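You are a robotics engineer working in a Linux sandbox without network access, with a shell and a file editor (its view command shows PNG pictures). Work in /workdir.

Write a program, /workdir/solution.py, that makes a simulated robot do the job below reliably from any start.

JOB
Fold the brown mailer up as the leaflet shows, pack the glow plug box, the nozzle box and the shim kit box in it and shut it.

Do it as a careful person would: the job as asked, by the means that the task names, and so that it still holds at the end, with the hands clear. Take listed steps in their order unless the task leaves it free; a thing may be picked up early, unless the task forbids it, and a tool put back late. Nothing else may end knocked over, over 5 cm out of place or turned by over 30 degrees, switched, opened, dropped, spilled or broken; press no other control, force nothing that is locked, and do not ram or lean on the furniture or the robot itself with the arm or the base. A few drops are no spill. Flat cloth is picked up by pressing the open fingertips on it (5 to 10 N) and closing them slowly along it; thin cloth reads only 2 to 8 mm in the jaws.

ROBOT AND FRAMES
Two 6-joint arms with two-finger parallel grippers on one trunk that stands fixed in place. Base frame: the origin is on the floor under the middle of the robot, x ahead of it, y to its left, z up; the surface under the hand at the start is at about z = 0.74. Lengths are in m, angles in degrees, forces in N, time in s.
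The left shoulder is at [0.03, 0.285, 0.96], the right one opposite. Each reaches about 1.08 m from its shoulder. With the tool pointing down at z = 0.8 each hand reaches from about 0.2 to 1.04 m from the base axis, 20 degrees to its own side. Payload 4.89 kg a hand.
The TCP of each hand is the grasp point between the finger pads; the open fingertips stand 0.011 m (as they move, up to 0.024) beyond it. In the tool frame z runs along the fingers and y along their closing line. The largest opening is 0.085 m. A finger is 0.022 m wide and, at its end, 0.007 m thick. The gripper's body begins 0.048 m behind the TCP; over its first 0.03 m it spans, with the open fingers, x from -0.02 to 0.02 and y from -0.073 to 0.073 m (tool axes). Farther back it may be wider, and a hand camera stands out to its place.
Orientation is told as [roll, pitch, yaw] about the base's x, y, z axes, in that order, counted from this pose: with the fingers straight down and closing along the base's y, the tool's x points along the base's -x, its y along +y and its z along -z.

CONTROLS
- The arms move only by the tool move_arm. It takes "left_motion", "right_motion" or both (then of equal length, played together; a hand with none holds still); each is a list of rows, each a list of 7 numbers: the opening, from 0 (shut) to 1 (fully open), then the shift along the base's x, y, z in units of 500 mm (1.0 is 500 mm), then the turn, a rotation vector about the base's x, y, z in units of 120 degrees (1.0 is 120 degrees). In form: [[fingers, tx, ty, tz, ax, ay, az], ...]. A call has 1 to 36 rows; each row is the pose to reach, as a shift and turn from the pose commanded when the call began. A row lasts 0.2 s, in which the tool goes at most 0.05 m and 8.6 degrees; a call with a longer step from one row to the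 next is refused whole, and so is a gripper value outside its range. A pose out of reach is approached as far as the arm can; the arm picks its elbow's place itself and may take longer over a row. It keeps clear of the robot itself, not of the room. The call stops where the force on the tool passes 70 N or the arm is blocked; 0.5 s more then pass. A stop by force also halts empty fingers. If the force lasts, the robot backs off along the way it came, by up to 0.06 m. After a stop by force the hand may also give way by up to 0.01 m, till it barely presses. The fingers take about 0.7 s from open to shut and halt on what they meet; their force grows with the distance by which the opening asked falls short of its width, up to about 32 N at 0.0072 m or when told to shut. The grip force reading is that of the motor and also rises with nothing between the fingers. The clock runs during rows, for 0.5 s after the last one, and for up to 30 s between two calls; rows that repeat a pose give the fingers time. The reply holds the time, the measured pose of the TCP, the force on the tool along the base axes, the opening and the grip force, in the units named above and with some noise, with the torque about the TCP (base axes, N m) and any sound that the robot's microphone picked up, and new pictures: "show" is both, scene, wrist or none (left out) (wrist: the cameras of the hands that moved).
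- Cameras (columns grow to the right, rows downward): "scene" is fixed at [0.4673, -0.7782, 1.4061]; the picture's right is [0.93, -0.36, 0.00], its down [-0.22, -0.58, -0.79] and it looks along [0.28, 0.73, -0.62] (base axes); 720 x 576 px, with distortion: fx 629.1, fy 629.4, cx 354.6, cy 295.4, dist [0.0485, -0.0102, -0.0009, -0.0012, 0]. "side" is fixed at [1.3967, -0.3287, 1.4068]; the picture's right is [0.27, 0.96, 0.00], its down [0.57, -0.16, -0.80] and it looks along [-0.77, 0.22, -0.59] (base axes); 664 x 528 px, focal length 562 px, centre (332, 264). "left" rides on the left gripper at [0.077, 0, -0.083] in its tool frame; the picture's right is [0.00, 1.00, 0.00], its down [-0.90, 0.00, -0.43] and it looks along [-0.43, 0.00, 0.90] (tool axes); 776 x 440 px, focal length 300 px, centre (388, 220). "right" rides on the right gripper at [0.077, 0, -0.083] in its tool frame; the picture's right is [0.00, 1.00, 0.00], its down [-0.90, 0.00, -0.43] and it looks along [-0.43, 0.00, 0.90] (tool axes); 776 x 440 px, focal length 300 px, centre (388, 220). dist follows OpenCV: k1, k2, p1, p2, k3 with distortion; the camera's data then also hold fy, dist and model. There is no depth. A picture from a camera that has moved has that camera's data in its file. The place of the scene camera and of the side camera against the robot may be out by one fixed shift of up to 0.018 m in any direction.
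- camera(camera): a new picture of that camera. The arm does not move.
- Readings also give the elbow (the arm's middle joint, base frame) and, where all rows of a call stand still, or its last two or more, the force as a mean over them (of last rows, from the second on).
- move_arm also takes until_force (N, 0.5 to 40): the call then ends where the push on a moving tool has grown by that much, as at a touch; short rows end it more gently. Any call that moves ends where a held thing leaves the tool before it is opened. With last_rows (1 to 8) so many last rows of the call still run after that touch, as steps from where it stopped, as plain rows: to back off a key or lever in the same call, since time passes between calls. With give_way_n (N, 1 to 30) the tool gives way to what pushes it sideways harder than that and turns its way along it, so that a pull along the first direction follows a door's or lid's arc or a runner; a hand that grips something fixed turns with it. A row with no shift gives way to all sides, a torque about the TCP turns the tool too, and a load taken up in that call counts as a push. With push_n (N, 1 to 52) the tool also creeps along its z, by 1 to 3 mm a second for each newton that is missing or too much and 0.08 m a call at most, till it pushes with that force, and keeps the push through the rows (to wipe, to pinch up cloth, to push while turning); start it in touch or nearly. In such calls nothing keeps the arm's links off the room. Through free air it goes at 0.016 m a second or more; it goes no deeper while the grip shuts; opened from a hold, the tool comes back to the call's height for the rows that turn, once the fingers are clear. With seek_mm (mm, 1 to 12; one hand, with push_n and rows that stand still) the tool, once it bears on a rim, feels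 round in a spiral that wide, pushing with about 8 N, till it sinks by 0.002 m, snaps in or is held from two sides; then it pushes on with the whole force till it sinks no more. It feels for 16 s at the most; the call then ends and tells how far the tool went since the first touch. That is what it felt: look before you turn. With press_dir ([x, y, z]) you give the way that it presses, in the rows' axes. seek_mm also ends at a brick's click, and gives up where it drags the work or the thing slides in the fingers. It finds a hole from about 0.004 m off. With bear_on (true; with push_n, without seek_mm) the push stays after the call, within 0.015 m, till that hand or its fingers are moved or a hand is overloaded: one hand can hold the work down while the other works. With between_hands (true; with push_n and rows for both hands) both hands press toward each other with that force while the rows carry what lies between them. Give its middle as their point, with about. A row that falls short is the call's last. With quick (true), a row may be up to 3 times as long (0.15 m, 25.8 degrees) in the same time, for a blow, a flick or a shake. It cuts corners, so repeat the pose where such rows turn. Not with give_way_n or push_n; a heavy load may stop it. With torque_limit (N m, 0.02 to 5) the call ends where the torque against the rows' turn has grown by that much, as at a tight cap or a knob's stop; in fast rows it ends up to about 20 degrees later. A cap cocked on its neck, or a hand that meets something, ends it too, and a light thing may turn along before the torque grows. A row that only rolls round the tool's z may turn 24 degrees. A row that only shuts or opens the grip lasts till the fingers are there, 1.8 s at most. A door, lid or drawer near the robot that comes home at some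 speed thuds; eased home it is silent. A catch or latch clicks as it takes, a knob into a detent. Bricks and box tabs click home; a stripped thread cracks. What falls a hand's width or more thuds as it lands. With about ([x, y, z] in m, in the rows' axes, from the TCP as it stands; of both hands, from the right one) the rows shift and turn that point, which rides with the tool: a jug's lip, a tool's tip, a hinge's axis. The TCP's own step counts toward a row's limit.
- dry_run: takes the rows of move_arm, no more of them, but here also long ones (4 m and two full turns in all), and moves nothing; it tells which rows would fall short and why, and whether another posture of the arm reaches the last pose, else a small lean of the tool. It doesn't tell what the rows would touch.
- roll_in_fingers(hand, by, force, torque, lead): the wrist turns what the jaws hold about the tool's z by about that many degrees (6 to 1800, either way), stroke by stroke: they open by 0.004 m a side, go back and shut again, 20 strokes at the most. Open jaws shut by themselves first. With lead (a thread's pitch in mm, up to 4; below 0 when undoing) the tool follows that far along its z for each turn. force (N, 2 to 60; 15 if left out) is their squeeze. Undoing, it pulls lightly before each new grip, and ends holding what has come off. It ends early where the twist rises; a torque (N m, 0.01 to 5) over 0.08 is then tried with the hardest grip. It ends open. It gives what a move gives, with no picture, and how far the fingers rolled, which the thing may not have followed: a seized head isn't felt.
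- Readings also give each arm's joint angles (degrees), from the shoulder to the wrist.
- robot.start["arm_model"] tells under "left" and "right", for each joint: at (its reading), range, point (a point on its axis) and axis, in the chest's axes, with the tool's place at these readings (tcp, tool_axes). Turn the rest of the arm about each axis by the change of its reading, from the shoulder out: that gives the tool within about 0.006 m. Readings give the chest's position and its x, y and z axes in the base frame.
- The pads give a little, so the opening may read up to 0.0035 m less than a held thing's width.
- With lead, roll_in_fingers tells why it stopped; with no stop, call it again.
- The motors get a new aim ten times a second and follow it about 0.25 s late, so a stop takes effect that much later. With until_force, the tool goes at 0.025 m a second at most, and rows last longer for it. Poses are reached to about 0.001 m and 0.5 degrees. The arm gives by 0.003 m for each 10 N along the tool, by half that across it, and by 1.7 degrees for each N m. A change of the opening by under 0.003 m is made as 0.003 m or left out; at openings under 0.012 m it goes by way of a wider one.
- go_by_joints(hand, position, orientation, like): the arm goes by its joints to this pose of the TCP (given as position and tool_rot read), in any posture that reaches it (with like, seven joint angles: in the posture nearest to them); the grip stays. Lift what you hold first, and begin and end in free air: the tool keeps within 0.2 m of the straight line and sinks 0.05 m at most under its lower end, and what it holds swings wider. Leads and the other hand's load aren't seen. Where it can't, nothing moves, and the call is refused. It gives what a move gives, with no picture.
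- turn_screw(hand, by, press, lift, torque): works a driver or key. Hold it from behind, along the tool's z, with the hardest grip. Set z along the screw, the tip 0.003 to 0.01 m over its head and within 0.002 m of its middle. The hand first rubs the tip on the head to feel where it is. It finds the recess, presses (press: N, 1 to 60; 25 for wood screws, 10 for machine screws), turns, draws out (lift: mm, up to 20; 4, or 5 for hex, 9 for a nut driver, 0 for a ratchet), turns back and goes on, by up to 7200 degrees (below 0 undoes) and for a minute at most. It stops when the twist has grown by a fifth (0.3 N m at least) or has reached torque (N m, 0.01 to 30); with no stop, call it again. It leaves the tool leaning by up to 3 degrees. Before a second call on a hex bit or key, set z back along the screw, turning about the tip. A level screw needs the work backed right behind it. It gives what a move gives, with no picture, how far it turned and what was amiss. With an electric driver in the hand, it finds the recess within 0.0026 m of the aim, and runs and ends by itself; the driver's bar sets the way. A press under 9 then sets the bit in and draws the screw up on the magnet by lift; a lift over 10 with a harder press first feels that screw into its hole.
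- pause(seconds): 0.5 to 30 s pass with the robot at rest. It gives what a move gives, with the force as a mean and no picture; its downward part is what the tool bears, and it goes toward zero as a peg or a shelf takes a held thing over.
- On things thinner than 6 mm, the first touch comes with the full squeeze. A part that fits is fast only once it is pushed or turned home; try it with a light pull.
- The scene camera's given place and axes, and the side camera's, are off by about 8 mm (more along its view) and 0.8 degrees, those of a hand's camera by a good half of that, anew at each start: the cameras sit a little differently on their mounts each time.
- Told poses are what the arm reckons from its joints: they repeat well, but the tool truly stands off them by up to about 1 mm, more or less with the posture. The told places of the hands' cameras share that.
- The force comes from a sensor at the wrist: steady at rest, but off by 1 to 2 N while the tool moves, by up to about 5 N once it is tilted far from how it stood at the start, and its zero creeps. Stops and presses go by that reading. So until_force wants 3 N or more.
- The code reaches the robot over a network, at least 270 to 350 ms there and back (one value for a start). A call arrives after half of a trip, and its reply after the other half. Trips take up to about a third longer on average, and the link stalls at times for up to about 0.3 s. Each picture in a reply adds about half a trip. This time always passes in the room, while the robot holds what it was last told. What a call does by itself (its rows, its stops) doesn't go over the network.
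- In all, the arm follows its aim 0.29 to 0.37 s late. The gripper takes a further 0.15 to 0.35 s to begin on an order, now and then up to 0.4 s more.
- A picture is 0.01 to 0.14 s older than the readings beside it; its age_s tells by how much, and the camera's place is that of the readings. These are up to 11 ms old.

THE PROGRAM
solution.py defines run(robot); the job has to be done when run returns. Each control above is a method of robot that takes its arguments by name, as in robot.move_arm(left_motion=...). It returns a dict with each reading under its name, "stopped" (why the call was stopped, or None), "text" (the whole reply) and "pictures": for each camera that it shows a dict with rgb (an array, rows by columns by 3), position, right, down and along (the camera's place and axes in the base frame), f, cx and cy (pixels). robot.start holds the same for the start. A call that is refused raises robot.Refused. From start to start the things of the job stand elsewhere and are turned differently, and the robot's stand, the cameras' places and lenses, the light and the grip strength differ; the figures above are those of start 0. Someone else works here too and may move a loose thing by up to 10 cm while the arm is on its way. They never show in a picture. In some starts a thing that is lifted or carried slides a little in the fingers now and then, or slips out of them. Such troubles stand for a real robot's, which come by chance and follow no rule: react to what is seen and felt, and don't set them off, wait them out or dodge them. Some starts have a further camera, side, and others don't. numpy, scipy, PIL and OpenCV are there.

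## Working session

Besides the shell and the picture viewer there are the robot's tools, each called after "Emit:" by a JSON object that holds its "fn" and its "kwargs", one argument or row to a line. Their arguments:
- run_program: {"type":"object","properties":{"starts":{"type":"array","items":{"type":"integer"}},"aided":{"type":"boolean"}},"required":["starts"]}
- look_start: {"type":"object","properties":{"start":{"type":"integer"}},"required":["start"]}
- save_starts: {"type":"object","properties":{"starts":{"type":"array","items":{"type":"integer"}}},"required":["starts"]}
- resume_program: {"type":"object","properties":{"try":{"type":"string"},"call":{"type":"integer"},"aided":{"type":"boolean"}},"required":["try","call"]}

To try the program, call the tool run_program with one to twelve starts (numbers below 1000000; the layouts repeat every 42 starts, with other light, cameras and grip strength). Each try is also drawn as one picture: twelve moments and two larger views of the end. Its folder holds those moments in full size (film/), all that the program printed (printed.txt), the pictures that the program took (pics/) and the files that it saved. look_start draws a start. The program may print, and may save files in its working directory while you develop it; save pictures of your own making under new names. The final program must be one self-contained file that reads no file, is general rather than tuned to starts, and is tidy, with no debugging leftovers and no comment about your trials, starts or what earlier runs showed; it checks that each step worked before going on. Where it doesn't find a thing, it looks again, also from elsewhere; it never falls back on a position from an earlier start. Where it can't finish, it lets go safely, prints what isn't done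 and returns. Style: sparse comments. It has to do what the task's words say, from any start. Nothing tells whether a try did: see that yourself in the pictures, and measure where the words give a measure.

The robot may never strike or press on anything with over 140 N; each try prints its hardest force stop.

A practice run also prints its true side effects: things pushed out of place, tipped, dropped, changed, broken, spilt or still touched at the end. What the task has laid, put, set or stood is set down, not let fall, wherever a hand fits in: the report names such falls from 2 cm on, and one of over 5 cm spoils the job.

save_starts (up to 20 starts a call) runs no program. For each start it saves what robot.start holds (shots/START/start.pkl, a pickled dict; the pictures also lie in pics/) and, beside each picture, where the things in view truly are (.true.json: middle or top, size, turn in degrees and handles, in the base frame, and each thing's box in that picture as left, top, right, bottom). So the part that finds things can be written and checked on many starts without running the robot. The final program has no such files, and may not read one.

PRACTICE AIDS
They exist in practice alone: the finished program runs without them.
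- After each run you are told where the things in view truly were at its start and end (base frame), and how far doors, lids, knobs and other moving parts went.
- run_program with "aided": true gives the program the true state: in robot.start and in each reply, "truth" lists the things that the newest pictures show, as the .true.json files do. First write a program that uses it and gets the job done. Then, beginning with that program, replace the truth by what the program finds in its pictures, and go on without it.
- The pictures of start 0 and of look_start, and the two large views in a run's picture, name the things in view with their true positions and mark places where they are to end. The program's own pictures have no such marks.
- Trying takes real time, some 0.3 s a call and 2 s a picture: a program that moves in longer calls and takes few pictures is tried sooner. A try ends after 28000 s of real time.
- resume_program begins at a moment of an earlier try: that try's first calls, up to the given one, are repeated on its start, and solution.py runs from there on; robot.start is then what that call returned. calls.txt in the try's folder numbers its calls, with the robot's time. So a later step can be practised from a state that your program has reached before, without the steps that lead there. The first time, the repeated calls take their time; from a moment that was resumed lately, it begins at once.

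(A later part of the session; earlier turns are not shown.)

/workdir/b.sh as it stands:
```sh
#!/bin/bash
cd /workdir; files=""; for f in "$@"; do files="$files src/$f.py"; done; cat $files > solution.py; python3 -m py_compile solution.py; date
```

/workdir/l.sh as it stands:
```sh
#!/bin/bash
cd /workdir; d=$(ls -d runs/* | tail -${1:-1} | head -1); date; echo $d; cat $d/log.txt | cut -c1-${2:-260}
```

Emit:
{"fn": "resume_program", "kwargs": {
  "try": "041_start52",
  "call": 242,
  "aided": true
}}

```text
start 52: the program ran to its end; ended at 1052 s after 191 calls; force stops 0; side effects: none; picture: runs/044_start52/film.png
truly, at the start (base frame, m): brown mailer middle [0.618, 0.0, 0.741], turned -83.0 degrees; glow plug box middle [0.819, 0.292, 0.748], turned -86.0 degrees; brown mailer inside top [0.622, 0.001, 0.743], turned -83.0 degrees; nozzle box middle [0.82, -0.201, 0.748], turned 106.0 degrees; shim kit box middle [0.736, -0.372, 0.748], turned -32.0 degrees; brown mailer left wall top middle [0.598, 0.174, 0.741], turned to 0.0 degrees (shut 90.0, open 0.0); brown mailer left outer wall middle [0.603, 0.134, 0.741], turned to -0.0 degrees (shut 90.0, open 0.0); brown mailer left inner wall middle [0.593, 0.213, 0.741], turned to 0.0 degrees (shut 90.0, open 0.0); brown mailer left front ear middle [0.513, 0.109, 0.741], turned to -0.0 degrees (shut 90.0, open 0.0); brown mailer left back ear middle [0.695, 0.13, 0.741], turned to 0.0 degrees (shut 90.0, open 0.0); brown mailer front wall middle [0.526, -0.011, 0.741], turned to -0.0 degrees (shut 90.0, open 0.0); brown mailer back wall middle [0.711, 0.011, 0.741], turned to -0.0 degrees (shut 90.0, open 0.0); brown mailer left lid wing middle [0.788, 0.135, 0.741], turned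 to 0.0 degrees (shut 90.0, open 0.0); brown mailer right inner wall middle [0.644, -0.212, 0.741], turned to 0.0 degrees (shut 90.0, open 0.0); brown mailer right wall top middle [0.639, -0.173, 0.741], turned to 0.0 degrees (shut 90.0, open 0.0); brown mailer lid middle [0.802, 0.022, 0.741], turned to -0.0 degrees (shut 90.0, open 0.0)
truly, at the end (base frame, m): brown mailer middle [0.617, 0.1, 0.741], turned -90.0 degrees; glow plug box middle [0.611, 0.102, 0.784], turned -90.0 degrees; brown mailer inside top [0.621, 0.1, 0.743], turned -90.0 degrees; nozzle box middle [0.621, 0.101, 0.751], turned -180.0 degrees; shim kit box middle [0.623, 0.102, 0.768], turned 1.0 degrees; brown mailer right wall top middle [0.618, 0.005, 0.814], turned to 91.7 degrees (shut 90.0, open 0.0); brown mailer left wall top middle [0.617, 0.195, 0.814], turned to 94.4 degrees (shut 90.0, open 0.0); brown mailer lid middle [0.618, 0.1, 0.812], turned to 91.4 degrees (shut 90.0, open 0.0); brown mailer right lid wing middle [0.619, 0.014, 0.785], turned to 92.2 degrees (shut 90.0, open 0.0); brown mailer right front ear middle [0.586, 0.005, 0.777], turned to 89.5 degrees (shut 90.0, open 0.0); brown mailer left lid wing middle [0.619, 0.187, 0.785], turned to 89.2 degrees (shut 90.0, open 0.0); brown mailer right inner wall middle [0.617, 0.009, 0.778], turned to 87.7 degrees (shut 90.0, open 0.0); brown mailer right outer wall middle [0.618, 0.002, 0.778], turned to 89.6 degrees (shut 90.0, open 0.0); brown mailer left outer wall middle [0.617, 0.199, 0.778], turned to 89.7 degrees (shut 90.0, open 0.0); brown mailer left inner wall middle [0.617, 0.191, 0.778], turned to 85.0 degrees (shut 90.0, open 0.0); brown mailer front wall middle [0.56, 0.1, 0.778], turned to 89.3 degrees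 (shut 90.0, open 0.0)
truly, parts that move: brown mailer left wall top turns from 90 (shut) to 0 (open) degrees: 0 at the start, 0 to 94.5 on the way, 94.4 at the end; brown mailer left outer wall turns from 90 (shut) to 0 (open) degrees: -0 at the start, -0 to 89.7 on the way, 89.7 at the end; brown mailer left inner wall turns from 90 (shut) to 0 (open) degrees: 0 at the start, 0 to 85 on the way, 85 at the end; brown mailer left front ear turns from 90 (shut) to 0 (open) degrees: -0 at the start, -0 to 89.5 on the way, 89.5 at the end; brown mailer left back ear turns from 90 (shut) to 0 (open) degrees: 0 at the start, 0 to 89.5 on the way, 89.5 at the end; brown mailer front wall turns from 90 (shut) to 0 (open) degrees: -0 at the start, -0 to 90.4 on the way, 89.3 at the end; brown mailer back wall turns from 90 (shut) to 0 (open) degrees: -0 at the start, -0 to 91.1 on the way, 91 at the end; brown mailer left lid wing turns from 90 (shut) to 0 (open) degrees: 0 at the start, 0 to 165.8 on the way, 89.2 at the end
936 s: Trying again: INJECTED SHUT FAULT
1051 s: done
```

```bash
cd /workdir && ./l.sh 1 220
```

```text
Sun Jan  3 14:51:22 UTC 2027
runs/044_start52
 622 BOX v7 fill/pack/grasp nozz (820,-203,105.7) 0.95+1.00 err[-1.7 -0.  -0.3]
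 625 BOX v9 fill/pack/grasp nozz (820,-203,105.7) 0.95+1.00 err[-2.1  0.3 -0.3]
 627 BOX v11 fill/pack/grasp nozz (821,-203,105.7) 0.74+0.98 err[-2.2  0.  -0.3]
 639 LOOK v16 pack/confirm/look (625,116,270.5) 0.77 err[ 0.9  0.6 -0.3] 
 664 LOOK v27 fill/look (625,117,270.6) 0.78 err[-0.   0.8 -0.3] 
 664 BOX v27 fill/is_packed nozz (630,118,0.4) 0.92+0.93 err[-1.6  0.2 -0.6]
 680 BOX v35 fill/pack/grasp shim (736,-373,148.0) 0.74+1.00 err[ 1.1 -1.   0. ]
 682 BOX v37 fill/pack/grasp shim (737,-374,148.0) 0.62+1.00 err[ 1.5 -1.1 -0. ]
 684 BOX v39 fill/pack/grasp shim (737,-374,148.1) 0.35+0.86 err[ 1.7 -1.   0.1]
 696 LOOK v44 pack/confirm/look (625,116,270.5) 0.78 err[ 1.1  0.7 -0.3] 
 720 LOOK v55 fill/look (625,117,270.6) 0.75 err[ 0.1  0.9 -0.3] 
 720 BOX v55 fill/is_packed shim (629,117,0.3) 0.82+1.00 err[ 0.5 -0.7  0.3]
 735 BOX v63 fill/pack/grasp glow (773,410,-0.2) 0.99+1.00 err[ 1.4  1.1 -0.2]
 737 BOX v65 fill/pack/grasp glow (774,410,-0.2) 1.00+1.00 err[ 1.9  1.2 -0.2]
 740 BOX v67 fill/pack/grasp glow (774,410,-0.2) 0.89+1.00 err[ 2.   1.1 -0.2]
 751 LOOK v72 pack/confirm/look (625,117,270.6) 0.79 err[-0.   1.  -0.4] 
 776 LOOK v83 fill/look (625,117,270.6) 0.79 err[ 0.2  0.9 -0. ] 
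 776 BOX v83 fill/is_packed glow (615,118,90.7) 0.74+1.00 err[ 0.3  1.3 -0.3]
 794 LOOK v91 hold_front/confirm/look (626,116,270.8) 0.76 err[ 1.2  0.8 -0.1] 
 826 LOOK v103 close/look (626,117,270.5) 0.73 err[ 0.2  0.7 -0.4] Lw=89.0/89.4
 845 LOOK v111 hold_front/confirm/look (626,117,270.6) 0.82 err[0.  1.1 0. ] 
 879 LOOK v124 close/look (626,117,270.5) 0.71 err[ 0.3  1.1 -0.1] Rw=91.3/92.3
 893 LOOK v131 hold_rim/confirm/look (626,116,270.5) 0.71 err[ 1.3  1.1 -0.5] 
 914 LOOK v138 shut/confirm/look (627,115,270.3) 0.66 err[0.6 1.6 0.3] lid=-4.0/-5.0 flap=50.5/51.8
 936 PRINT Trying again: INJECTED SHUT FAULT
 946 LOOK v149 close/look (624,111,270.4) 0.82 err[ 0.3  1.4 -0.1] lid=21.1/21.2 flap=67.0/66.6 Lw=89.3/89.3 Rw=92.0/92.2
 965 LOOK v157 hold_rim/confirm/look (624,110,270.2) 0.77 err[0.9 1.2 0.2] 
 992 LOOK v166 close/look (622,106,270.4) 0.68 err[0.  0.9 0.1] lid=-7.4/-3.3 flap=54.5/52.7 Lw=90.9/89.3 Rw=92.6/92.2
1011 LOOK v174 hold_rim/confirm/look (622,105,270.4) 0.65 err[0.9 0.8 0.4] 
1051 LOOK v190 close/look (618,100,270.1) 0.67 err[-0.1  1.4 -0.2] lid=94.2/91.4 flap=90.0/88.3 Lw=90.0/89.2 Rw=89.9/92.2
1051 PRINT done
```

View /workdir/runs/044_start52/film.png

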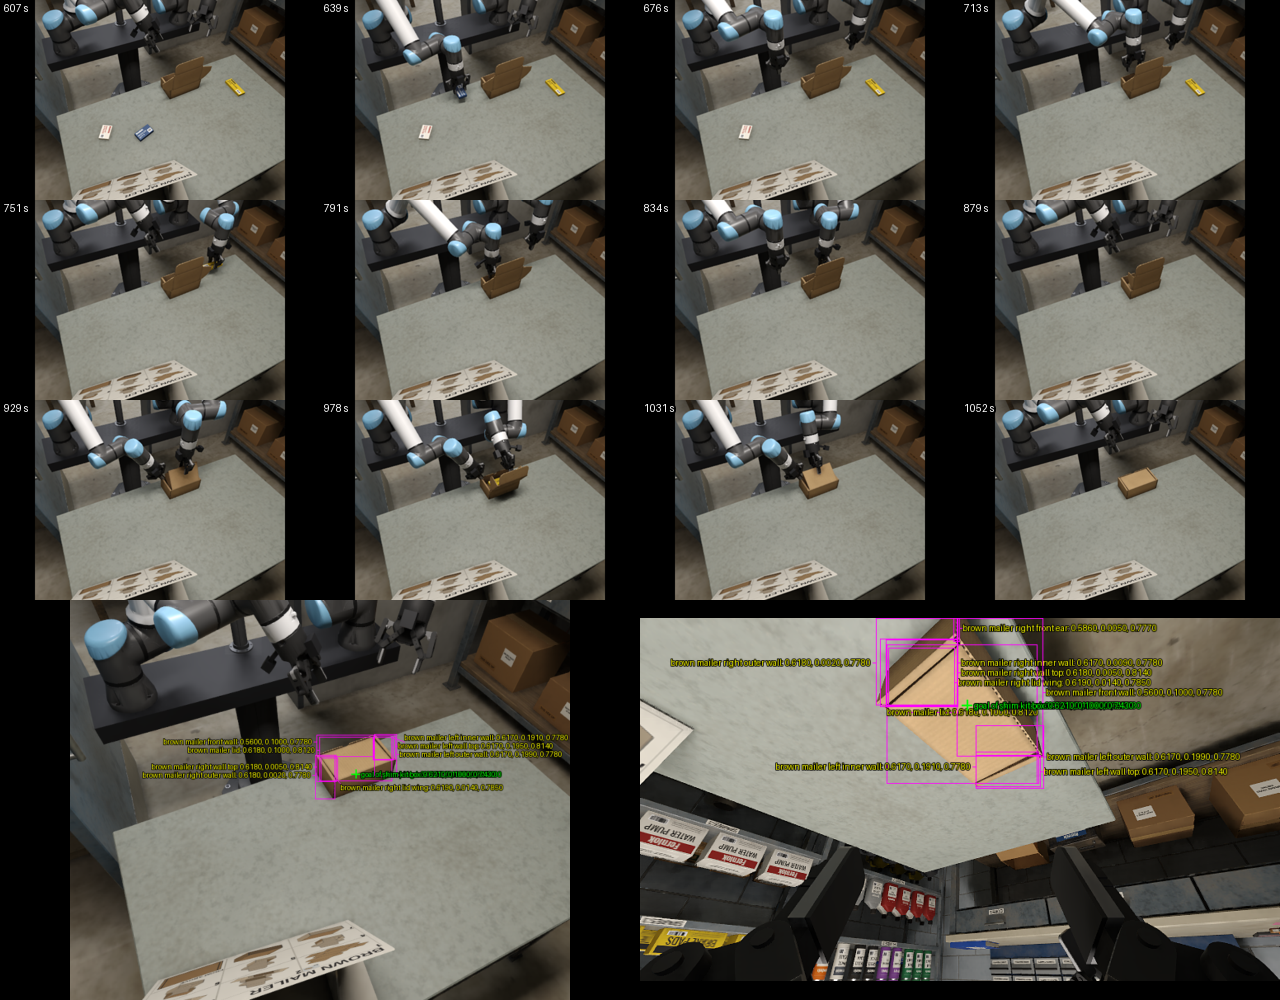

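```bash
cd /workdir
mkdir -p old/v4 && cp src/*.py old/v4/ && ./b.sh motion model plan eyes watch fold job dbg
```

```text
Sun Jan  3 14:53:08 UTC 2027
```

Emit:
{"fn": "run_program", "kwargs": {
  "starts": [58,59,60,61,62,63,66,68,69,70,71,72],
  "aided": true
}}

```text
start 58: the program ran to its end; ended at 1048 s after 447 calls; force stops 0; side effects: none; picture: runs/045_start58/film.png
truly, at the start (base frame, m): brown mailer middle [0.579, 0.057, 0.741], turned -65.0 degrees; glow plug box middle [0.719, 0.313, 0.748], turned 152.0 degrees; brown mailer inside top [0.583, 0.058, 0.743], turned -65.0 degrees; nozzle box middle [0.494, -0.3, 0.748], turned -30.0 degrees; shim kit box middle [0.636, -0.254, 0.748], turned 54.0 degrees; brown mailer left outer wall middle [0.523, 0.179, 0.741], turned to -0.0 degrees (shut 90.0, open 0.0); brown mailer left wall top middle [0.506, 0.215, 0.741], turned to 0.0 degrees (shut 90.0, open 0.0); brown mailer left back ear middle [0.612, 0.204, 0.741], turned to 0.0 degrees (shut 90.0, open 0.0); brown mailer left inner wall middle [0.49, 0.251, 0.741], turned to 0.0 degrees (shut 90.0, open 0.0); brown mailer left front ear middle [0.446, 0.128, 0.741], turned to -0.0 degrees (shut 90.0, open 0.0); brown mailer back wall middle [0.664, 0.095, 0.741], turned to -0.0 degrees (shut 90.0, open 0.0); brown mailer front wall middle [0.495, 0.018, 0.741], turned to -0.0 degrees (shut 90.0, open 0.0); brown mailer left lid wing middle [0.699, 0.237, 0.741], turned to 0.0 degrees (shut 90.0, open 0.0); brown mailer right front ear middle [0.546, -0.091, 0.741], turned to -0.0 degrees (shut 90.0, open 0.0); brown mailer lid middle [0.747, 0.133, 0.741], turned to -0.0 degrees (shut 90.0, open 0.0); brown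 mailer right inner wall middle [0.668, -0.138, 0.741], turned to 0.0 degrees (shut 90.0, open 0.0)
truly, at the end (base frame, m): brown mailer middle [0.623, 0.114, 0.741], turned -90.0 degrees; glow plug box middle [0.617, 0.115, 0.784], turned 89.0 degrees; brown mailer inside top [0.627, 0.114, 0.743], turned -90.0 degrees; shim kit box middle [0.627, 0.116, 0.751], turned 0.0 degrees; brown mailer left wall top middle [0.624, 0.209, 0.814], turned to 92.4 degrees (shut 90.0, open 0.0); brown mailer right wall top middle [0.622, 0.019, 0.814], turned to 93.8 degrees (shut 90.0, open 0.0); brown mailer lid middle [0.623, 0.114, 0.812], turned to 91.4 degrees (shut 90.0, open 0.0); brown mailer left lid wing middle [0.626, 0.2, 0.785], turned to 93.1 degrees (shut 90.0, open 0.0); brown mailer left front ear middle [0.592, 0.21, 0.777], turned to 89.5 degrees (shut 90.0, open 0.0); brown mailer right lid wing middle [0.624, 0.027, 0.785], turned to 90.6 degrees (shut 90.0, open 0.0); brown mailer right front ear middle [0.591, 0.019, 0.777], turned to 89.5 degrees (shut 90.0, open 0.0); brown mailer left outer wall middle [0.624, 0.213, 0.778], turned to 89.6 degrees (shut 90.0, open 0.0); brown mailer left inner wall middle [0.624, 0.206, 0.778], turned to 87.0 degrees (shut 90.0, open 0.0); brown mailer right outer wall middle [0.622, 0.016, 0.778], turned to 89.6 degrees (shut 90.0, open 0.0); brown mailer right inner wall middle [0.622, 0.023, 0.778], turned to 85.6 degrees (shut 90.0, open 0.0); brown mailer left back ear middle [0.654, 0.209, 0.776], turned to 89.5 degrees (shut 90.0, open 0.0)
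truly, parts that move: brown mailer left outer wall turns from 90 (shut) to 0 (open) degrees: -0 at the start, -0 to 90 on the way, 89.6 at the end; brown mailer left wall top turns from 90 (shut) to 0 (open) degrees: 0 at the start, 0 to 98.3 on the way, 92.4 at the end; brown mailer left back ear turns from 90 (shut) to 0 (open) degrees: 0 at the start, -49 to 157.4 on the way, 89.5 at the end; brown mailer left inner wall turns from 90 (shut) to 0 (open) degrees: 0 at the start, 0 to 109.8 on the way, 87 at the end; brown mailer left front ear turns from 90 (shut) to 0 (open) degrees: -0 at the start, -61.7 to 160 on the way, 89.5 at the end; brown mailer back wall turns from 90 (shut) to 0 (open) degrees: -0 at the start, -0 to 154.7 on the way, 91 at the end; brown mailer front wall turns from 90 (shut) to 0 (open) degrees: -0 at the start, -0 to 156.3 on the way, 89.3 at the end; brown mailer left lid wing turns from 90 (shut) to 0 (open) degrees: 0 at the start, 0 to 169.2 on the way, 93.1 at the end
1047 s: The mailer is folded, packed and shut.

start 59: the program ran to its end; ended at 1074 s after 448 calls; force stops 0; side effects: none; picture: runs/045_start59/film.png
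truly, at the start (base frame, m): brown mailer middle [0.719, -0.03, 0.741], turned 4.0 degrees; glow plug box middle [0.6, 0.312, 0.748], turned -102.0 degrees; brown mailer inside top [0.719, -0.026, 0.743], turned 4.0 degrees; nozzle box middle [0.594, -0.364, 0.748], turned 64.0 degrees; shim kit box middle [0.745, -0.239, 0.748], turned 53.0 degrees; brown mailer left lid wing middle [0.591, 0.144, 0.741], turned to 0.0 degrees (shut 90.0, open 0.0); brown mailer tuck flap middle [0.698, 0.241, 0.741], turned to -0.0 degrees (shut 90.0, open 0.0); brown mailer lid middle [0.705, 0.154, 0.741], turned to -0.0 degrees (shut 90.0, open 0.0); brown mailer left front ear middle [0.606, -0.131, 0.741], turned to -0.0 degrees (shut 90.0, open 0.0); brown mailer left back ear middle [0.592, 0.052, 0.741], turned to 0.0 degrees (shut 90.0, open 0.0); brown mailer back wall middle [0.712, 0.062, 0.741], turned to -0.0 degrees (shut 90.0, open 0.0); brown mailer front wall middle [0.726, -0.123, 0.741], turned to 0.0 degrees (shut 90.0, open 0.0); brown mailer left wall top middle [0.545, -0.044, 0.741], turned to 0.0 degrees (shut 90.0, open 0.0); brown mailer left outer wall middle [0.585, -0.041, 0.741], turned to -0.0 degrees (shut 90.0, open 0.0); brown mailer left inner wall middle [0.506, -0.047, 0.741], turned to 0.0 degrees (shut 90.0, open 0.0); brown mailer right lid wing middle [0.819, 0.162, 0.741], turned to 0.0 degrees (shut 90.0, open 0.0)
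truly, at the end (base frame, m): brown mailer middle [0.617, 0.116, 0.741], turned -88.0 degrees; glow plug box middle [0.61, 0.117, 0.784], turned 91.0 degrees; brown mailer inside top [0.621, 0.116, 0.743], turned -88.0 degrees; nozzle box middle [0.62, 0.116, 0.767], turned 2.0 degrees; shim kit box middle [0.621, 0.116, 0.751], turned 2.0 degrees; brown mailer left wall top middle [0.613, 0.211, 0.814], turned to 94.2 degrees (shut 90.0, open 0.0); brown mailer right wall top middle [0.621, 0.021, 0.814], turned to 92.0 degrees (shut 90.0, open 0.0); brown mailer lid middle [0.617, 0.116, 0.812], turned to 91.4 degrees (shut 90.0, open 0.0); brown mailer left lid wing middle [0.615, 0.203, 0.785], turned to 90.1 degrees (shut 90.0, open 0.0); brown mailer right lid wing middle [0.622, 0.029, 0.785], turned to 90.2 degrees (shut 90.0, open 0.0); brown mailer left front ear middle [0.582, 0.21, 0.777], turned to 89.5 degrees (shut 90.0, open 0.0); brown mailer right front ear middle [0.589, 0.02, 0.777], turned to 89.5 degrees (shut 90.0, open 0.0); brown mailer left outer wall middle [0.613, 0.214, 0.778], turned to 89.7 degrees (shut 90.0, open 0.0); brown mailer left inner wall middle [0.613, 0.207, 0.778], turned to 85.2 degrees (shut 90.0, open 0.0); brown mailer right outer wall middle [0.621, 0.018, 0.778], turned to 89.6 degrees (shut 90.0, open 0.0); brown mailer right inner wall middle [0.62, 0.025, 0.778], turned to 87.4 degrees (shut 90.0, open 0.0)
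truly, parts that move: brown mailer left lid wing turns from 90 (shut) to 0 (open) degrees: 0 at the start, 0 to 167.8 on the way, 90.1 at the end; brown mailer tuck flap turns from 90 (shut) to 0 (open) degrees: -0 at the start, -0 to 116 on the way, 88.3 at the end; brown mailer lid turns from 90 (shut) to 0 (open) degrees: -0 at the start, -17.4 to 91.4 on the way, 91.4 at the end; brown mailer left front ear turns from 90 (shut) to 0 (open) degrees: -0 at the start, -61.1 to 161.2 on the way, 89.5 at the end; brown mailer left back ear turns from 90 (shut) to 0 (open) degrees: 0 at the start, -42.9 to 161.5 on the way, 89.5 at the end; brown mailer back wall turns from 90 (shut) to 0 (open) degrees: -0 at the start, -0 to 152.9 on the way, 91 at the end; brown mailer front wall turns from 90 (shut) to 0 (open) degrees: 0 at the start, 0 to 156.2 on the way, 89.3 at the end; brown mailer left wall top turns from 90 (shut) to 0 (open) degrees: 0 at the start, 0 to 98.1 on the way, 94.2 at the end
24 s: Trying again: stopped in row 10 (left hand): the held thing left the tool; the commanded pose is now the measured one
828 s: Trying again: stopped in row 6 (left hand): the held thing left the tool; the commanded pose is now the measured one
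1073 s: The mailer is folded, packed and shut.

start 60: the program ran to its end; ended at 1069 s after 421 calls; force stops 0; side effects: none; picture: runs/045_start60/film.png
truly, at the start (base frame, m): brown mailer middle [0.572, 0.03, 0.741], turned -66.0 degrees; glow plug box middle [0.83, 0.423, 0.748], turned 133.0 degrees; brown mailer inside top [0.575, 0.031, 0.743], turned -66.0 degrees; nozzle box middle [0.543, -0.243, 0.748], turned -44.0 degrees; shim kit box middle [0.559, -0.398, 0.748], turned -52.0 degrees; leaflet middle [0.929, -0.359, 0.873], turned -83.0 degrees; brown mailer right inner wall middle [0.659, -0.166, 0.741], turned to 0.0 degrees (shut 90.0, open 0.0); brown mailer left inner wall middle [0.485, 0.225, 0.741], turned to 0.0 degrees (shut 90.0, open 0.0); brown mailer right wall top middle [0.643, -0.13, 0.741], turned to 0.0 degrees (shut 90.0, open 0.0); brown mailer left wall top middle [0.501, 0.19, 0.741], turned to 0.0 degrees (shut 90.0, open 0.0); brown mailer left outer wall middle [0.517, 0.153, 0.741], turned to -0.0 degrees (shut 90.0, open 0.0); brown mailer left back ear middle [0.607, 0.177, 0.741], turned to 0.0 degrees (shut 90.0, open 0.0); brown mailer right outer wall middle [0.626, -0.094, 0.741], turned to -0.0 degrees (shut 90.0, open 0.0); brown mailer left front ear middle [0.439, 0.102, 0.741], turned to -0.0 degrees (shut 90.0, open 0.0); brown mailer right front ear middle [0.537, -0.117, 0.741], turned to -0.0 degrees (shut 90.0, open 0.0); brown mailer left lid wing middle [0.694, 0.209, 0.741], turned to 0.0 degrees (shut 90.0, open 0.0)
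truly, at the end (base frame, m): brown mailer middle [0.618, 0.117, 0.741], turned -88.0 degrees; glow plug box middle [0.612, 0.117, 0.784], turned 92.0 degrees; brown mailer inside top [0.622, 0.117, 0.743], turned -88.0 degrees; nozzle box middle [0.622, 0.116, 0.751], turned 3.0 degrees; shim kit box middle [0.622, 0.115, 0.768], turned 2.0 degrees; brown mailer left wall top middle [0.614, 0.212, 0.814], turned to 93.9 degrees (shut 90.0, open 0.0); brown mailer right wall top middle [0.622, 0.022, 0.815], turned to 89.8 degrees (shut 90.0, open 0.0); brown mailer lid middle [0.618, 0.117, 0.812], turned to 91.4 degrees (shut 90.0, open 0.0); brown mailer left lid wing middle [0.616, 0.204, 0.785], turned to 90.1 degrees (shut 90.0, open 0.0); brown mailer right lid wing middle [0.623, 0.03, 0.785], turned to 90.6 degrees (shut 90.0, open 0.0); brown mailer right front ear middle [0.59, 0.02, 0.777], turned to 89.5 degrees (shut 90.0, open 0.0); brown mailer left front ear middle [0.582, 0.21, 0.777], turned to 89.5 degrees (shut 90.0, open 0.0); brown mailer left outer wall middle [0.614, 0.215, 0.778], turned to 89.6 degrees (shut 90.0, open 0.0); brown mailer left inner wall middle [0.614, 0.208, 0.778], turned to 85.5 degrees (shut 90.0, open 0.0); brown mailer right outer wall middle [0.622, 0.018, 0.778], turned to 89.6 degrees (shut 90.0, open 0.0); brown mailer right inner wall middle [0.622, 0.025, 0.779], turned to 89.6 degrees (shut 90.0, open 0.0)
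truly, parts that move: brown mailer right inner wall turns from 90 (shut) to 0 (open) degrees: 0 at the start, 0 to 109.5 on the way, 89.6 at the end; brown mailer left inner wall turns from 90 (shut) to 0 (open) degrees: 0 at the start, 0 to 110.4 on the way, 85.5 at the end; brown mailer right wall top turns from 90 (shut) to 0 (open) degrees: 0 at the start, -0.6 to 97.9 on the way, 89.8 at the end; brown mailer left wall top turns from 90 (shut) to 0 (open) degrees: 0 at the start, 0 to 99.4 on the way, 93.9 at the end; brown mailer left outer wall turns from 90 (shut) to 0 (open) degrees: -0 at the start, -0 to 90.3 on the way, 89.6 at the end; brown mailer left back ear turns from 90 (shut) to 0 (open) degrees: 0 at the start, -48.2 to 158.5 on the way, 89.5 at the end; brown mailer right outer wall turns from 90 (shut) to 0 (open) degrees: -0 at the start, -0 to 90.3 on the way, 89.6 at the end; brown mailer left front ear turns from 90 (shut) to 0 (open) degrees: -0 at the start, -60.7 to 161.6 on the way, 89.5 at the end
1068 s: The mailer is folded, packed and shut.

start 61: the program ran to its end; ended at 1094 s after 456 calls; force stops 0; side effects: none; picture: runs/045_start61/film.png
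truly, at the start (base frame, m): brown mailer middle [0.57, -0.003, 0.741], turned -120.0 degrees; glow plug box middle [0.832, 0.318, 0.748], turned -127.0 degrees; brown mailer inside top [0.573, -0.005, 0.743], turned -120.0 degrees; nozzle box middle [0.601, -0.333, 0.748], turned 147.0 degrees; shim kit box middle [0.744, -0.325, 0.748], turned 48.0 degrees; brown mailer left front ear middle [0.552, 0.147, 0.741], turned to -0.0 degrees (shut 90.0, open 0.0); brown mailer right lid wing middle [0.67, -0.195, 0.741], turned to 0.0 degrees (shut 90.0, open 0.0); brown mailer right back ear middle [0.588, -0.153, 0.741], turned to 0.0 degrees (shut 90.0, open 0.0); brown mailer left outer wall middle [0.638, 0.113, 0.741], turned to -0.0 degrees (shut 90.0, open 0.0); brown mailer left wall top middle [0.658, 0.147, 0.741], turned to 0.0 degrees (shut 90.0, open 0.0); brown mailer front wall middle [0.49, 0.044, 0.741], turned to -0.0 degrees (shut 90.0, open 0.0); brown mailer left inner wall middle [0.678, 0.181, 0.741], turned to 0.0 degrees (shut 90.0, open 0.0); brown mailer right inner wall middle [0.461, -0.188, 0.741], turned to 0.0 degrees (shut 90.0, open 0.0); brown mailer right wall top middle [0.481, -0.154, 0.741], turned to 0.0 degrees (shut 90.0, open 0.0); brown mailer right outer wall middle [0.501, -0.12, 0.741], turned to -0.0 degrees (shut 90.0, open 0.0); brown mailer left back ear middle [0.709, 0.054, 0.741], turned to 0.0 degrees (shut 90.0, open 0.0)
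truly, at the end (base frame, m): brown mailer middle [0.617, 0.121, 0.741], turned -91.0 degrees; glow plug box middle [0.61, 0.121, 0.784], turned -91.0 degrees; brown mailer inside top [0.621, 0.121, 0.743], turned -91.0 degrees; nozzle box middle [0.62, 0.12, 0.767], turned 179.0 degrees; shim kit box middle [0.62, 0.121, 0.751], turned -1.0 degrees; brown mailer left wall top middle [0.618, 0.216, 0.814], turned to 94.3 degrees (shut 90.0, open 0.0); brown mailer right wall top middle [0.616, 0.026, 0.814], turned to 90.8 degrees (shut 90.0, open 0.0); brown mailer lid middle [0.617, 0.121, 0.812], turned to 91.4 degrees (shut 90.0, open 0.0); brown mailer left lid wing middle [0.62, 0.207, 0.785], turned to 92.8 degrees (shut 90.0, open 0.0); brown mailer right lid wing middle [0.618, 0.033, 0.785], turned to 89.2 degrees (shut 90.0, open 0.0); brown mailer left front ear middle [0.586, 0.216, 0.777], turned to 89.5 degrees (shut 90.0, open 0.0); brown mailer left outer wall middle [0.618, 0.219, 0.778], turned to 89.7 degrees (shut 90.0, open 0.0); brown mailer left inner wall middle [0.618, 0.212, 0.778], turned to 85.1 degrees (shut 90.0, open 0.0); brown mailer right outer wall middle [0.616, 0.022, 0.778], turned to 89.6 degrees (shut 90.0, open 0.0); brown mailer right inner wall middle [0.616, 0.03, 0.778], turned to 88.6 degrees (shut 90.0, open 0.0); brown mailer left back ear middle [0.649, 0.216, 0.776], turned to 89.5 degrees (shut 90.0, open 0.0)
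truly, parts that move: brown mailer left front ear turns from 90 (shut) to 0 (open) degrees: -0 at the start, -56.7 to 161.4 on the way, 89.5 at the end; brown mailer right lid wing turns from 90 (shut) to 0 (open) degrees: 0 at the start, 0 to 165.8 on the way, 89.2 at the end; brown mailer right back ear turns from 90 (shut) to 0 (open) degrees: 0 at the start, -46.3 to 158 on the way, 89.5 at the end; brown mailer left outer wall turns from 90 (shut) to 0 (open) degrees: -0 at the start, -0 to 90.2 on the way, 89.7 at the end; brown mailer left wall top turns from 90 (shut) to 0 (open) degrees: 0 at the start, 0 to 98.8 on the way, 94.3 at the end; brown mailer front wall turns from 90 (shut) to 0 (open) degrees: -0 at the start, -0 to 154.8 on the way, 89.3 at the end; brown mailer left inner wall turns from 90 (shut) to 0 (open) degrees: 0 at the start, 0 to 109.1 on the way, 85.1 at the end; brown mailer right inner wall turns from 90 (shut) to 0 (open) degrees: 0 at the start, 0 to 109.2 on the way, 88.6 at the end
788 s: Trying again: stopped in row 7 (right hand): the held thing left the tool; the commanded pose is now the measured one
1093 s: The mailer is folded, packed and shut.

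start 62: the program ran to its end; ended at 1149 s after 494 calls; force stops 0; side effects: none; picture: runs/045_start62/film.png
truly, at the start (base frame, m): brown mailer middle [0.783, 0.11, 0.741], turned 175.0 degrees; glow plug box middle [0.671, 0.315, 0.748], turned 85.0 degrees; brown mailer inside top [0.782, 0.106, 0.743], turned 175.0 degrees; nozzle box middle [0.747, -0.343, 0.748], turned 53.0 degrees; shim kit box middle [0.557, -0.235, 0.748], turned 107.0 degrees; brown mailer right front ear middle [0.671, 0.212, 0.741], turned to -0.0 degrees (shut 90.0, open 0.0); brown mailer front wall middle [0.791, 0.202, 0.741], turned to 0.0 degrees (shut 90.0, open 0.0); brown mailer right outer wall middle [0.648, 0.122, 0.741], turned to -0.0 degrees (shut 90.0, open 0.0); brown mailer right wall top middle [0.608, 0.126, 0.741], turned to 0.0 degrees (shut 90.0, open 0.0); brown mailer right inner wall middle [0.569, 0.129, 0.741], turned to 0.0 degrees (shut 90.0, open 0.0); brown mailer right lid wing middle [0.652, -0.063, 0.741], turned to 0.0 degrees (shut 90.0, open 0.0); brown mailer right back ear middle [0.654, 0.029, 0.741], turned to 0.0 degrees (shut 90.0, open 0.0); brown mailer left front ear middle [0.911, 0.19, 0.741], turned to -0.0 degrees (shut 90.0, open 0.0); brown mailer tuck flap middle [0.757, -0.161, 0.741], turned to -0.0 degrees (shut 90.0, open 0.0); brown mailer back wall middle [0.774, 0.017, 0.741], turned to -0.0 degrees (shut 90.0, open 0.0); brown mailer lid middle [0.765, -0.074, 0.741], turned to -0.0 degrees (shut 90.0, open 0.0)
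truly, at the end (base frame, m): brown mailer middle [0.613, 0.115, 0.741], turned -92.0 degrees; glow plug box middle [0.607, 0.118, 0.784], turned -92.0 degrees; brown mailer inside top [0.617, 0.115, 0.743], turned -92.0 degrees; nozzle box middle [0.616, 0.116, 0.767], turned -2.0 degrees; shim kit box middle [0.617, 0.116, 0.751], turned 178.0 degrees; brown mailer right wall top middle [0.61, 0.02, 0.814], turned to 93.0 degrees (shut 90.0, open 0.0); brown mailer left wall top middle [0.616, 0.21, 0.814], turned to 91.0 degrees (shut 90.0, open 0.0); brown mailer lid middle [0.613, 0.115, 0.812], turned to 91.4 degrees (shut 90.0, open 0.0); brown mailer right lid wing middle [0.612, 0.028, 0.785], turned to 90.0 degrees (shut 90.0, open 0.0); brown mailer right front ear middle [0.578, 0.021, 0.777], turned to 89.5 degrees (shut 90.0, open 0.0); brown mailer left lid wing middle [0.618, 0.202, 0.785], turned to 89.2 degrees (shut 90.0, open 0.0); brown mailer left front ear middle [0.585, 0.211, 0.777], turned to 89.5 degrees (shut 90.0, open 0.0); brown mailer right outer wall middle [0.61, 0.017, 0.778], turned to 89.6 degrees (shut 90.0, open 0.0); brown mailer right inner wall middle [0.61, 0.024, 0.778], turned to 86.4 degrees (shut 90.0, open 0.0); brown mailer left outer wall middle [0.616, 0.214, 0.778], turned to 89.6 degrees (shut 90.0, open 0.0); brown mailer left inner wall middle [0.616, 0.206, 0.778], turned to 88.5 degrees (shut 90.0, open 0.0)
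truly, parts that move: brown mailer right front ear turns from 90 (shut) to 0 (open) degrees: -0 at the start, -59.8 to 162 on the way, 89.5 at the end; brown mailer front wall turns from 90 (shut) to 0 (open) degrees: 0 at the start, 0 to 155.8 on the way, 89.3 at the end; brown mailer right outer wall turns from 90 (shut) to 0 (open) degrees: -0 at the start, -0 to 90.3 on the way, 89.6 at the end; brown mailer right wall top turns from 90 (shut) to 0 (open) degrees: 0 at the start, -0.6 to 98.5 on the way, 93 at the end; brown mailer right inner wall turns from 90 (shut) to 0 (open) degrees: 0 at the start, 0 to 109.5 on the way, 86.4 at the end; brown mailer right lid wing turns from 90 (shut) to 0 (open) degrees: 0 at the start, 0 to 167.5 on the way, 90 at the end; brown mailer right back ear turns from 90 (shut) to 0 (open) degrees: 0 at the start, -44.2 to 159.5 on the way, 89.5 at the end; brown mailer left front ear turns from 90 (shut) to 0 (open) degrees: -0 at the start, -59.8 to 159.8 on the way, 89.5 at the end
15 s: Trying again: the shim kit box has moved
40 s: Trying again: the shim kit box has moved
855 s: Trying again: stopped in row 11 (right hand): the held thing left the tool; the commanded pose is now the measured one
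1148 s: The mailer is folded, packed and shut.

start 63: the program ran to its end; ended at 1107 s after 471 calls; force stops 0; side effects: none; picture: runs/045_start63/film.png
truly, at the start (base frame, m): brown mailer middle [0.587, -0.062, 0.741], turned -107.0 degrees; glow plug box middle [0.703, 0.274, 0.748], turned -49.0 degrees; brown mailer inside top [0.591, -0.063, 0.743], turned -107.0 degrees; nozzle box middle [0.652, -0.412, 0.748], turned 131.0 degrees; shim kit box middle [0.811, -0.323, 0.748], turned 168.0 degrees; brown mailer left inner wall middle [0.648, 0.144, 0.741], turned to 0.0 degrees (shut 90.0, open 0.0); brown mailer right inner wall middle [0.526, -0.267, 0.741], turned to 0.0 degrees (shut 90.0, open 0.0); brown mailer left wall top middle [0.637, 0.106, 0.741], turned to 0.0 degrees (shut 90.0, open 0.0); brown mailer right wall top middle [0.537, -0.229, 0.741], turned to 0.0 degrees (shut 90.0, open 0.0); brown mailer right outer wall middle [0.549, -0.191, 0.741], turned to -0.0 degrees (shut 90.0, open 0.0); brown mailer left outer wall middle [0.626, 0.068, 0.741], turned to -0.0 degrees (shut 90.0, open 0.0); brown mailer left back ear middle [0.709, 0.027, 0.741], turned to 0.0 degrees (shut 90.0, open 0.0); brown mailer right back ear middle [0.641, -0.203, 0.741], turned to 0.0 degrees (shut 90.0, open 0.0); brown mailer right front ear middle [0.465, -0.151, 0.741], turned to -0.0 degrees (shut 90.0, open 0.0); brown mailer left front ear middle [0.534, 0.08, 0.741], turned to -0.0 degrees (shut 90.0, open 0.0); brown mailer left lid wing middle [0.796, -0.005, 0.741], turned to 0.0 degrees (shut 90.0, open 0.0)
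truly, at the end (base frame, m): brown mailer middle [0.62, 0.115, 0.741], turned -91.0 degrees; glow plug box middle [0.614, 0.117, 0.784], turned -92.0 degrees; brown mailer inside top [0.624, 0.115, 0.743], turned -91.0 degrees; nozzle box middle [0.625, 0.117, 0.767], turned 179.0 degrees; shim kit box middle [0.624, 0.117, 0.751], turned 179.0 degrees; brown mailer right wall top middle [0.618, 0.02, 0.814], turned to 94.7 degrees (shut 90.0, open 0.0); brown mailer left wall top middle [0.622, 0.211, 0.814], turned to 91.5 degrees (shut 90.0, open 0.0); brown mailer lid middle [0.62, 0.115, 0.812], turned to 91.4 degrees (shut 90.0, open 0.0); brown mailer right lid wing middle [0.62, 0.028, 0.785], turned to 90.0 degrees (shut 90.0, open 0.0); brown mailer right front ear middle [0.587, 0.021, 0.777], turned to 89.5 degrees (shut 90.0, open 0.0); brown mailer left lid wing middle [0.624, 0.202, 0.785], turned to 89.8 degrees (shut 90.0, open 0.0); brown mailer left front ear middle [0.59, 0.211, 0.777], turned to 89.5 degrees (shut 90.0, open 0.0); brown mailer right outer wall middle [0.618, 0.017, 0.778], turned to 89.7 degrees (shut 90.0, open 0.0); brown mailer right inner wall middle [0.618, 0.024, 0.778], turned to 84.7 degrees (shut 90.0, open 0.0); brown mailer left outer wall middle [0.622, 0.214, 0.778], turned to 89.6 degrees (shut 90.0, open 0.0); brown mailer left inner wall middle [0.622, 0.207, 0.778], turned to 87.9 degrees (shut 90.0, open 0.0)
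truly, parts that move: brown mailer left inner wall turns from 90 (shut) to 0 (open) degrees: 0 at the start, 0 to 108.1 on the way, 87.9 at the end; brown mailer right inner wall turns from 90 (shut) to 0 (open) degrees: 0 at the start, 0 to 110 on the way, 84.7 at the end; brown mailer left wall top turns from 90 (shut) to 0 (open) degrees: 0 at the start, 0 to 98.2 on the way, 91.5 at the end; brown mailer right wall top turns from 90 (shut) to 0 (open) degrees: 0 at the start, -0.7 to 98.5 on the way, 94.7 at the end; brown mailer right outer wall turns from 90 (shut) to 0 (open) degrees: -0 at the start, -0 to 90.3 on the way, 89.7 at the end; brown mailer left outer wall turns from 90 (shut) to 0 (open) degrees: -0 at the start, -0 to 89.9 on the way, 89.6 at the end; brown mailer left back ear turns from 90 (shut) to 0 (open) degrees: 0 at the start, -45.1 to 157.4 on the way, 89.5 at the end; brown mailer right back ear turns from 90 (shut) to 0 (open) degrees: 0 at the start, -45.1 to 158.2 on the way, 89.5 at the end
654 s: Trying again: the shim kit box has moved
687 s: Trying again: the shim kit box has moved
722 s: Trying again: the shim kit box has moved
1106 s: The mailer is folded, packed and shut.

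start 66: the program ran to its end; ended at 939 s after 386 calls; force stops 0; side effects: pk mailer right side is still touched; pk mailer right roll is still touched; picture: runs/045_start66/film.png
truly, at the start (base frame, m): brown mailer middle [0.724, -0.039, 0.741], turned -95.0 degrees; glow plug box middle [0.883, 0.248, 0.748], turned 90.0 degrees; brown mailer inside top [0.728, -0.039, 0.743], turned -95.0 degrees; nozzle box middle [0.607, -0.452, 0.748], turned -140.0 degrees; shim kit box middle [0.858, -0.314, 0.748], turned 70.0 degrees; brown mailer right inner wall middle [0.704, -0.252, 0.741], turned to 0.0 degrees (shut 90.0, open 0.0); brown mailer left inner wall middle [0.744, 0.174, 0.741], turned to 0.0 degrees (shut 90.0, open 0.0); brown mailer right wall top middle [0.707, -0.213, 0.741], turned to 0.0 degrees (shut 90.0, open 0.0); brown mailer left wall top middle [0.74, 0.135, 0.741], turned to 0.0 degrees (shut 90.0, open 0.0); brown mailer left front ear middle [0.644, 0.09, 0.741], turned to -0.0 degrees (shut 90.0, open 0.0); brown mailer left outer wall middle [0.736, 0.096, 0.741], turned to -0.0 degrees (shut 90.0, open 0.0); brown mailer right outer wall middle [0.711, -0.173, 0.741], turned to -0.0 degrees (shut 90.0, open 0.0); brown mailer right front ear middle [0.621, -0.15, 0.741], turned to -0.0 degrees (shut 90.0, open 0.0); brown mailer right back ear middle [0.804, -0.167, 0.741], turned to 0.0 degrees (shut 90.0, open 0.0); brown mailer left back ear middle [0.826, 0.072, 0.741], turned to 0.0 degrees (shut 90.0, open 0.0); brown mailer front wall middle [0.631, -0.03, 0.741], turned to 0.0 degrees (shut 90.0, open 0.0)
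truly, at the end (base frame, m): brown mailer middle [0.632, 0.116, 0.741], turned -91.0 degrees; glow plug box middle [0.626, 0.117, 0.784], turned 89.0 degrees; brown mailer inside top [0.636, 0.116, 0.743], turned -91.0 degrees; nozzle box middle [0.636, 0.116, 0.767], turned 179.0 degrees; shim kit box middle [0.637, 0.116, 0.751], turned -1.0 degrees; brown mailer right wall top middle [0.63, 0.021, 0.814], turned to 92.3 degrees (shut 90.0, open 0.0); brown mailer right front ear middle [0.599, 0.022, 0.777], turned to 89.5 degrees (shut 90.0, open 0.0); brown mailer right outer wall middle [0.63, 0.018, 0.778], turned to 89.8 degrees (shut 90.0, open 0.0); brown mailer right inner wall middle [0.63, 0.025, 0.778], turned to 87.1 degrees (shut 90.0, open 0.0); brown mailer right lid wing middle [0.665, 0.028, 0.871], turned to 89.7 degrees (shut 90.0, open 0.0); brown mailer tuck flap middle [0.676, 0.115, 0.946], turned to 52.0 degrees (shut 90.0, open 0.0); brown mailer right back ear middle [0.661, 0.02, 0.777], turned to 89.5 degrees (shut 90.0, open 0.0); brown mailer front wall middle [0.576, 0.117, 0.778], turned to 90.1 degrees (shut 90.0, open 0.0); brown mailer lid middle [0.695, 0.115, 0.869], turned to -4.9 degrees (shut 90.0, open 0.0); brown mailer back wall middle [0.689, 0.115, 0.778], turned to 89.4 degrees (shut 90.0, open 0.0); brown mailer left lid wing middle [0.67, 0.201, 0.871], turned to 93.4 degrees (shut 90.0, open 0.0)
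truly, parts that move: brown mailer right inner wall turns from 90 (shut) to 0 (open) degrees: 0 at the start, 0 to 100.4 on the way, 87.1 at the end; brown mailer left inner wall turns from 90 (shut) to 0 (open) degrees: 0 at the start, 0 to 99.6 on the way, 84.8 at the end; brown mailer right wall top turns from 90 (shut) to 0 (open) degrees: 0 at the start, -0.6 to 97.8 on the way, 92.3 at the end; brown mailer left wall top turns from 90 (shut) to 0 (open) degrees: 0 at the start, 0 to 99 on the way, 94.6 at the end; brown mailer left front ear turns from 90 (shut) to 0 (open) degrees: -0 at the start, -58.8 to 161.5 on the way, 89.5 at the end; brown mailer left outer wall turns from 90 (shut) to 0 (open) degrees: -0 at the start, -0 to 90.1 on the way, 89.6 at the end; brown mailer right outer wall turns from 90 (shut) to 0 (open) degrees: -0 at the start, -0 to 90.3 on the way, 89.8 at the end; brown mailer right front ear turns from 90 (shut) to 0 (open) degrees: -0 at the start, -58.8 to 160.8 on the way, 89.5 at the end
935 s: Trying again: the left hand fell short of its aim
937 s: Not done: shutting the mailer (the left hand fell short of its aim).
939 s: The hands may not be clear (the left hand fell short of its aim).

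start 68: the program ran to its end; ended at 1120 s after 446 calls; force stops 0; side effects: none; picture: runs/045_start68/film.png
truly, at the start (base frame, m): brown mailer middle [0.576, 0.002, 0.741], turned -122.0 degrees; glow plug box middle [0.692, 0.342, 0.748], turned 43.0 degrees; brown mailer inside top [0.579, 0.0, 0.743], turned -122.0 degrees; nozzle box middle [0.503, -0.413, 0.748], turned 73.0 degrees; shim kit box middle [0.691, -0.306, 0.748], turned -126.0 degrees; brown mailer left wall top middle [0.669, 0.15, 0.741], turned to 0.0 degrees (shut 90.0, open 0.0); brown mailer left inner wall middle [0.69, 0.184, 0.741], turned to 0.0 degrees (shut 90.0, open 0.0); brown mailer left outer wall middle [0.648, 0.117, 0.741], turned to -0.0 degrees (shut 90.0, open 0.0); brown mailer left front ear middle [0.562, 0.153, 0.741], turned to -0.0 degrees (shut 90.0, open 0.0); brown mailer left back ear middle [0.717, 0.055, 0.741], turned to 0.0 degrees (shut 90.0, open 0.0); brown mailer front wall middle [0.497, 0.052, 0.741], turned to -0.0 degrees (shut 90.0, open 0.0); brown mailer right lid wing middle [0.671, -0.192, 0.741], turned to 0.0 degrees (shut 90.0, open 0.0); brown mailer left lid wing middle [0.792, 0.001, 0.741], turned to 0.0 degrees (shut 90.0, open 0.0); brown mailer right inner wall middle [0.462, -0.179, 0.741], turned to 0.0 degrees (shut 90.0, open 0.0); brown mailer back wall middle [0.655, -0.047, 0.741], turned to -0.0 degrees (shut 90.0, open 0.0); brown mailer right back ear middle [0.589, -0.148, 0.741], turned to 0.0 degrees (shut 90.0, open 0.0)
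truly, at the end (base frame, m): brown mailer middle [0.621, 0.116, 0.741], turned -91.0 degrees; glow plug box middle [0.615, 0.118, 0.784], turned -91.0 degrees; brown mailer inside top [0.625, 0.116, 0.743], turned -91.0 degrees; brown mailer right wall top middle [0.619, 0.021, 0.814], turned to 93.1 degrees (shut 90.0, open 0.0); brown mailer left wall top middle [0.623, 0.211, 0.814], turned to 93.2 degrees (shut 90.0, open 0.0); brown mailer lid middle [0.621, 0.116, 0.812], turned to 91.4 degrees (shut 90.0, open 0.0); brown mailer right lid wing middle [0.621, 0.029, 0.785], turned to 90.9 degrees (shut 90.0, open 0.0); brown mailer left lid wing middle [0.625, 0.203, 0.785], turned to 90.2 degrees (shut 90.0, open 0.0); brown mailer right front ear middle [0.587, 0.022, 0.777], turned to 89.5 degrees (shut 90.0, open 0.0); brown mailer left front ear middle [0.591, 0.212, 0.777], turned to 89.5 degrees (shut 90.0, open 0.0); brown mailer right outer wall middle [0.619, 0.018, 0.778], turned to 89.6 degrees (shut 90.0, open 0.0); brown mailer right inner wall middle [0.619, 0.025, 0.778], turned to 86.4 degrees (shut 90.0, open 0.0); brown mailer left outer wall middle [0.623, 0.215, 0.778], turned to 89.6 degrees (shut 90.0, open 0.0); brown mailer left inner wall middle [0.623, 0.207, 0.778], turned to 86.2 degrees (shut 90.0, open 0.0); brown mailer right back ear middle [0.65, 0.02, 0.776], turned to 89.5 degrees (shut 90.0, open 0.0); brown mailer left back ear middle [0.654, 0.211, 0.776], turned to 89.5 degrees (shut 90.0, open 0.0)
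truly, parts that move: brown mailer left wall top turns from 90 (shut) to 0 (open) degrees: 0 at the start, 0 to 98.7 on the way, 93.2 at the end; brown mailer left inner wall turns from 90 (shut) to 0 (open) degrees: 0 at the start, 0 to 109.4 on the way, 86.2 at the end; brown mailer left outer wall turns from 90 (shut) to 0 (open) degrees: -0 at the start, -0 to 90.2 on the way, 89.6 at the end; brown mailer left front ear turns from 90 (shut) to 0 (open) degrees: -0 at the start, -62 to 159.7 on the way, 89.5 at the end; brown mailer left back ear turns from 90 (shut) to 0 (open) degrees: 0 at the start, -48.3 to 160.2 on the way, 89.5 at the end; brown mailer front wall turns from 90 (shut) to 0 (open) degrees: -0 at the start, -0 to 156.4 on the way, 89.3 at the end; brown mailer right lid wing turns from 90 (shut) to 0 (open) degrees: 0 at the start, 0 to 168.6 on the way, 90.9 at the end; brown mailer left lid wing turns from 90 (shut) to 0 (open) degrees: 0 at the start, 0 to 167.2 on the way, 90.2 at the end
1118 s: The mailer is folded, packed and shut.

start 69: the program ran to its end; ended at 1164 s after 469 calls; force stops 0; side effects: none; picture: runs/045_start69/film.png
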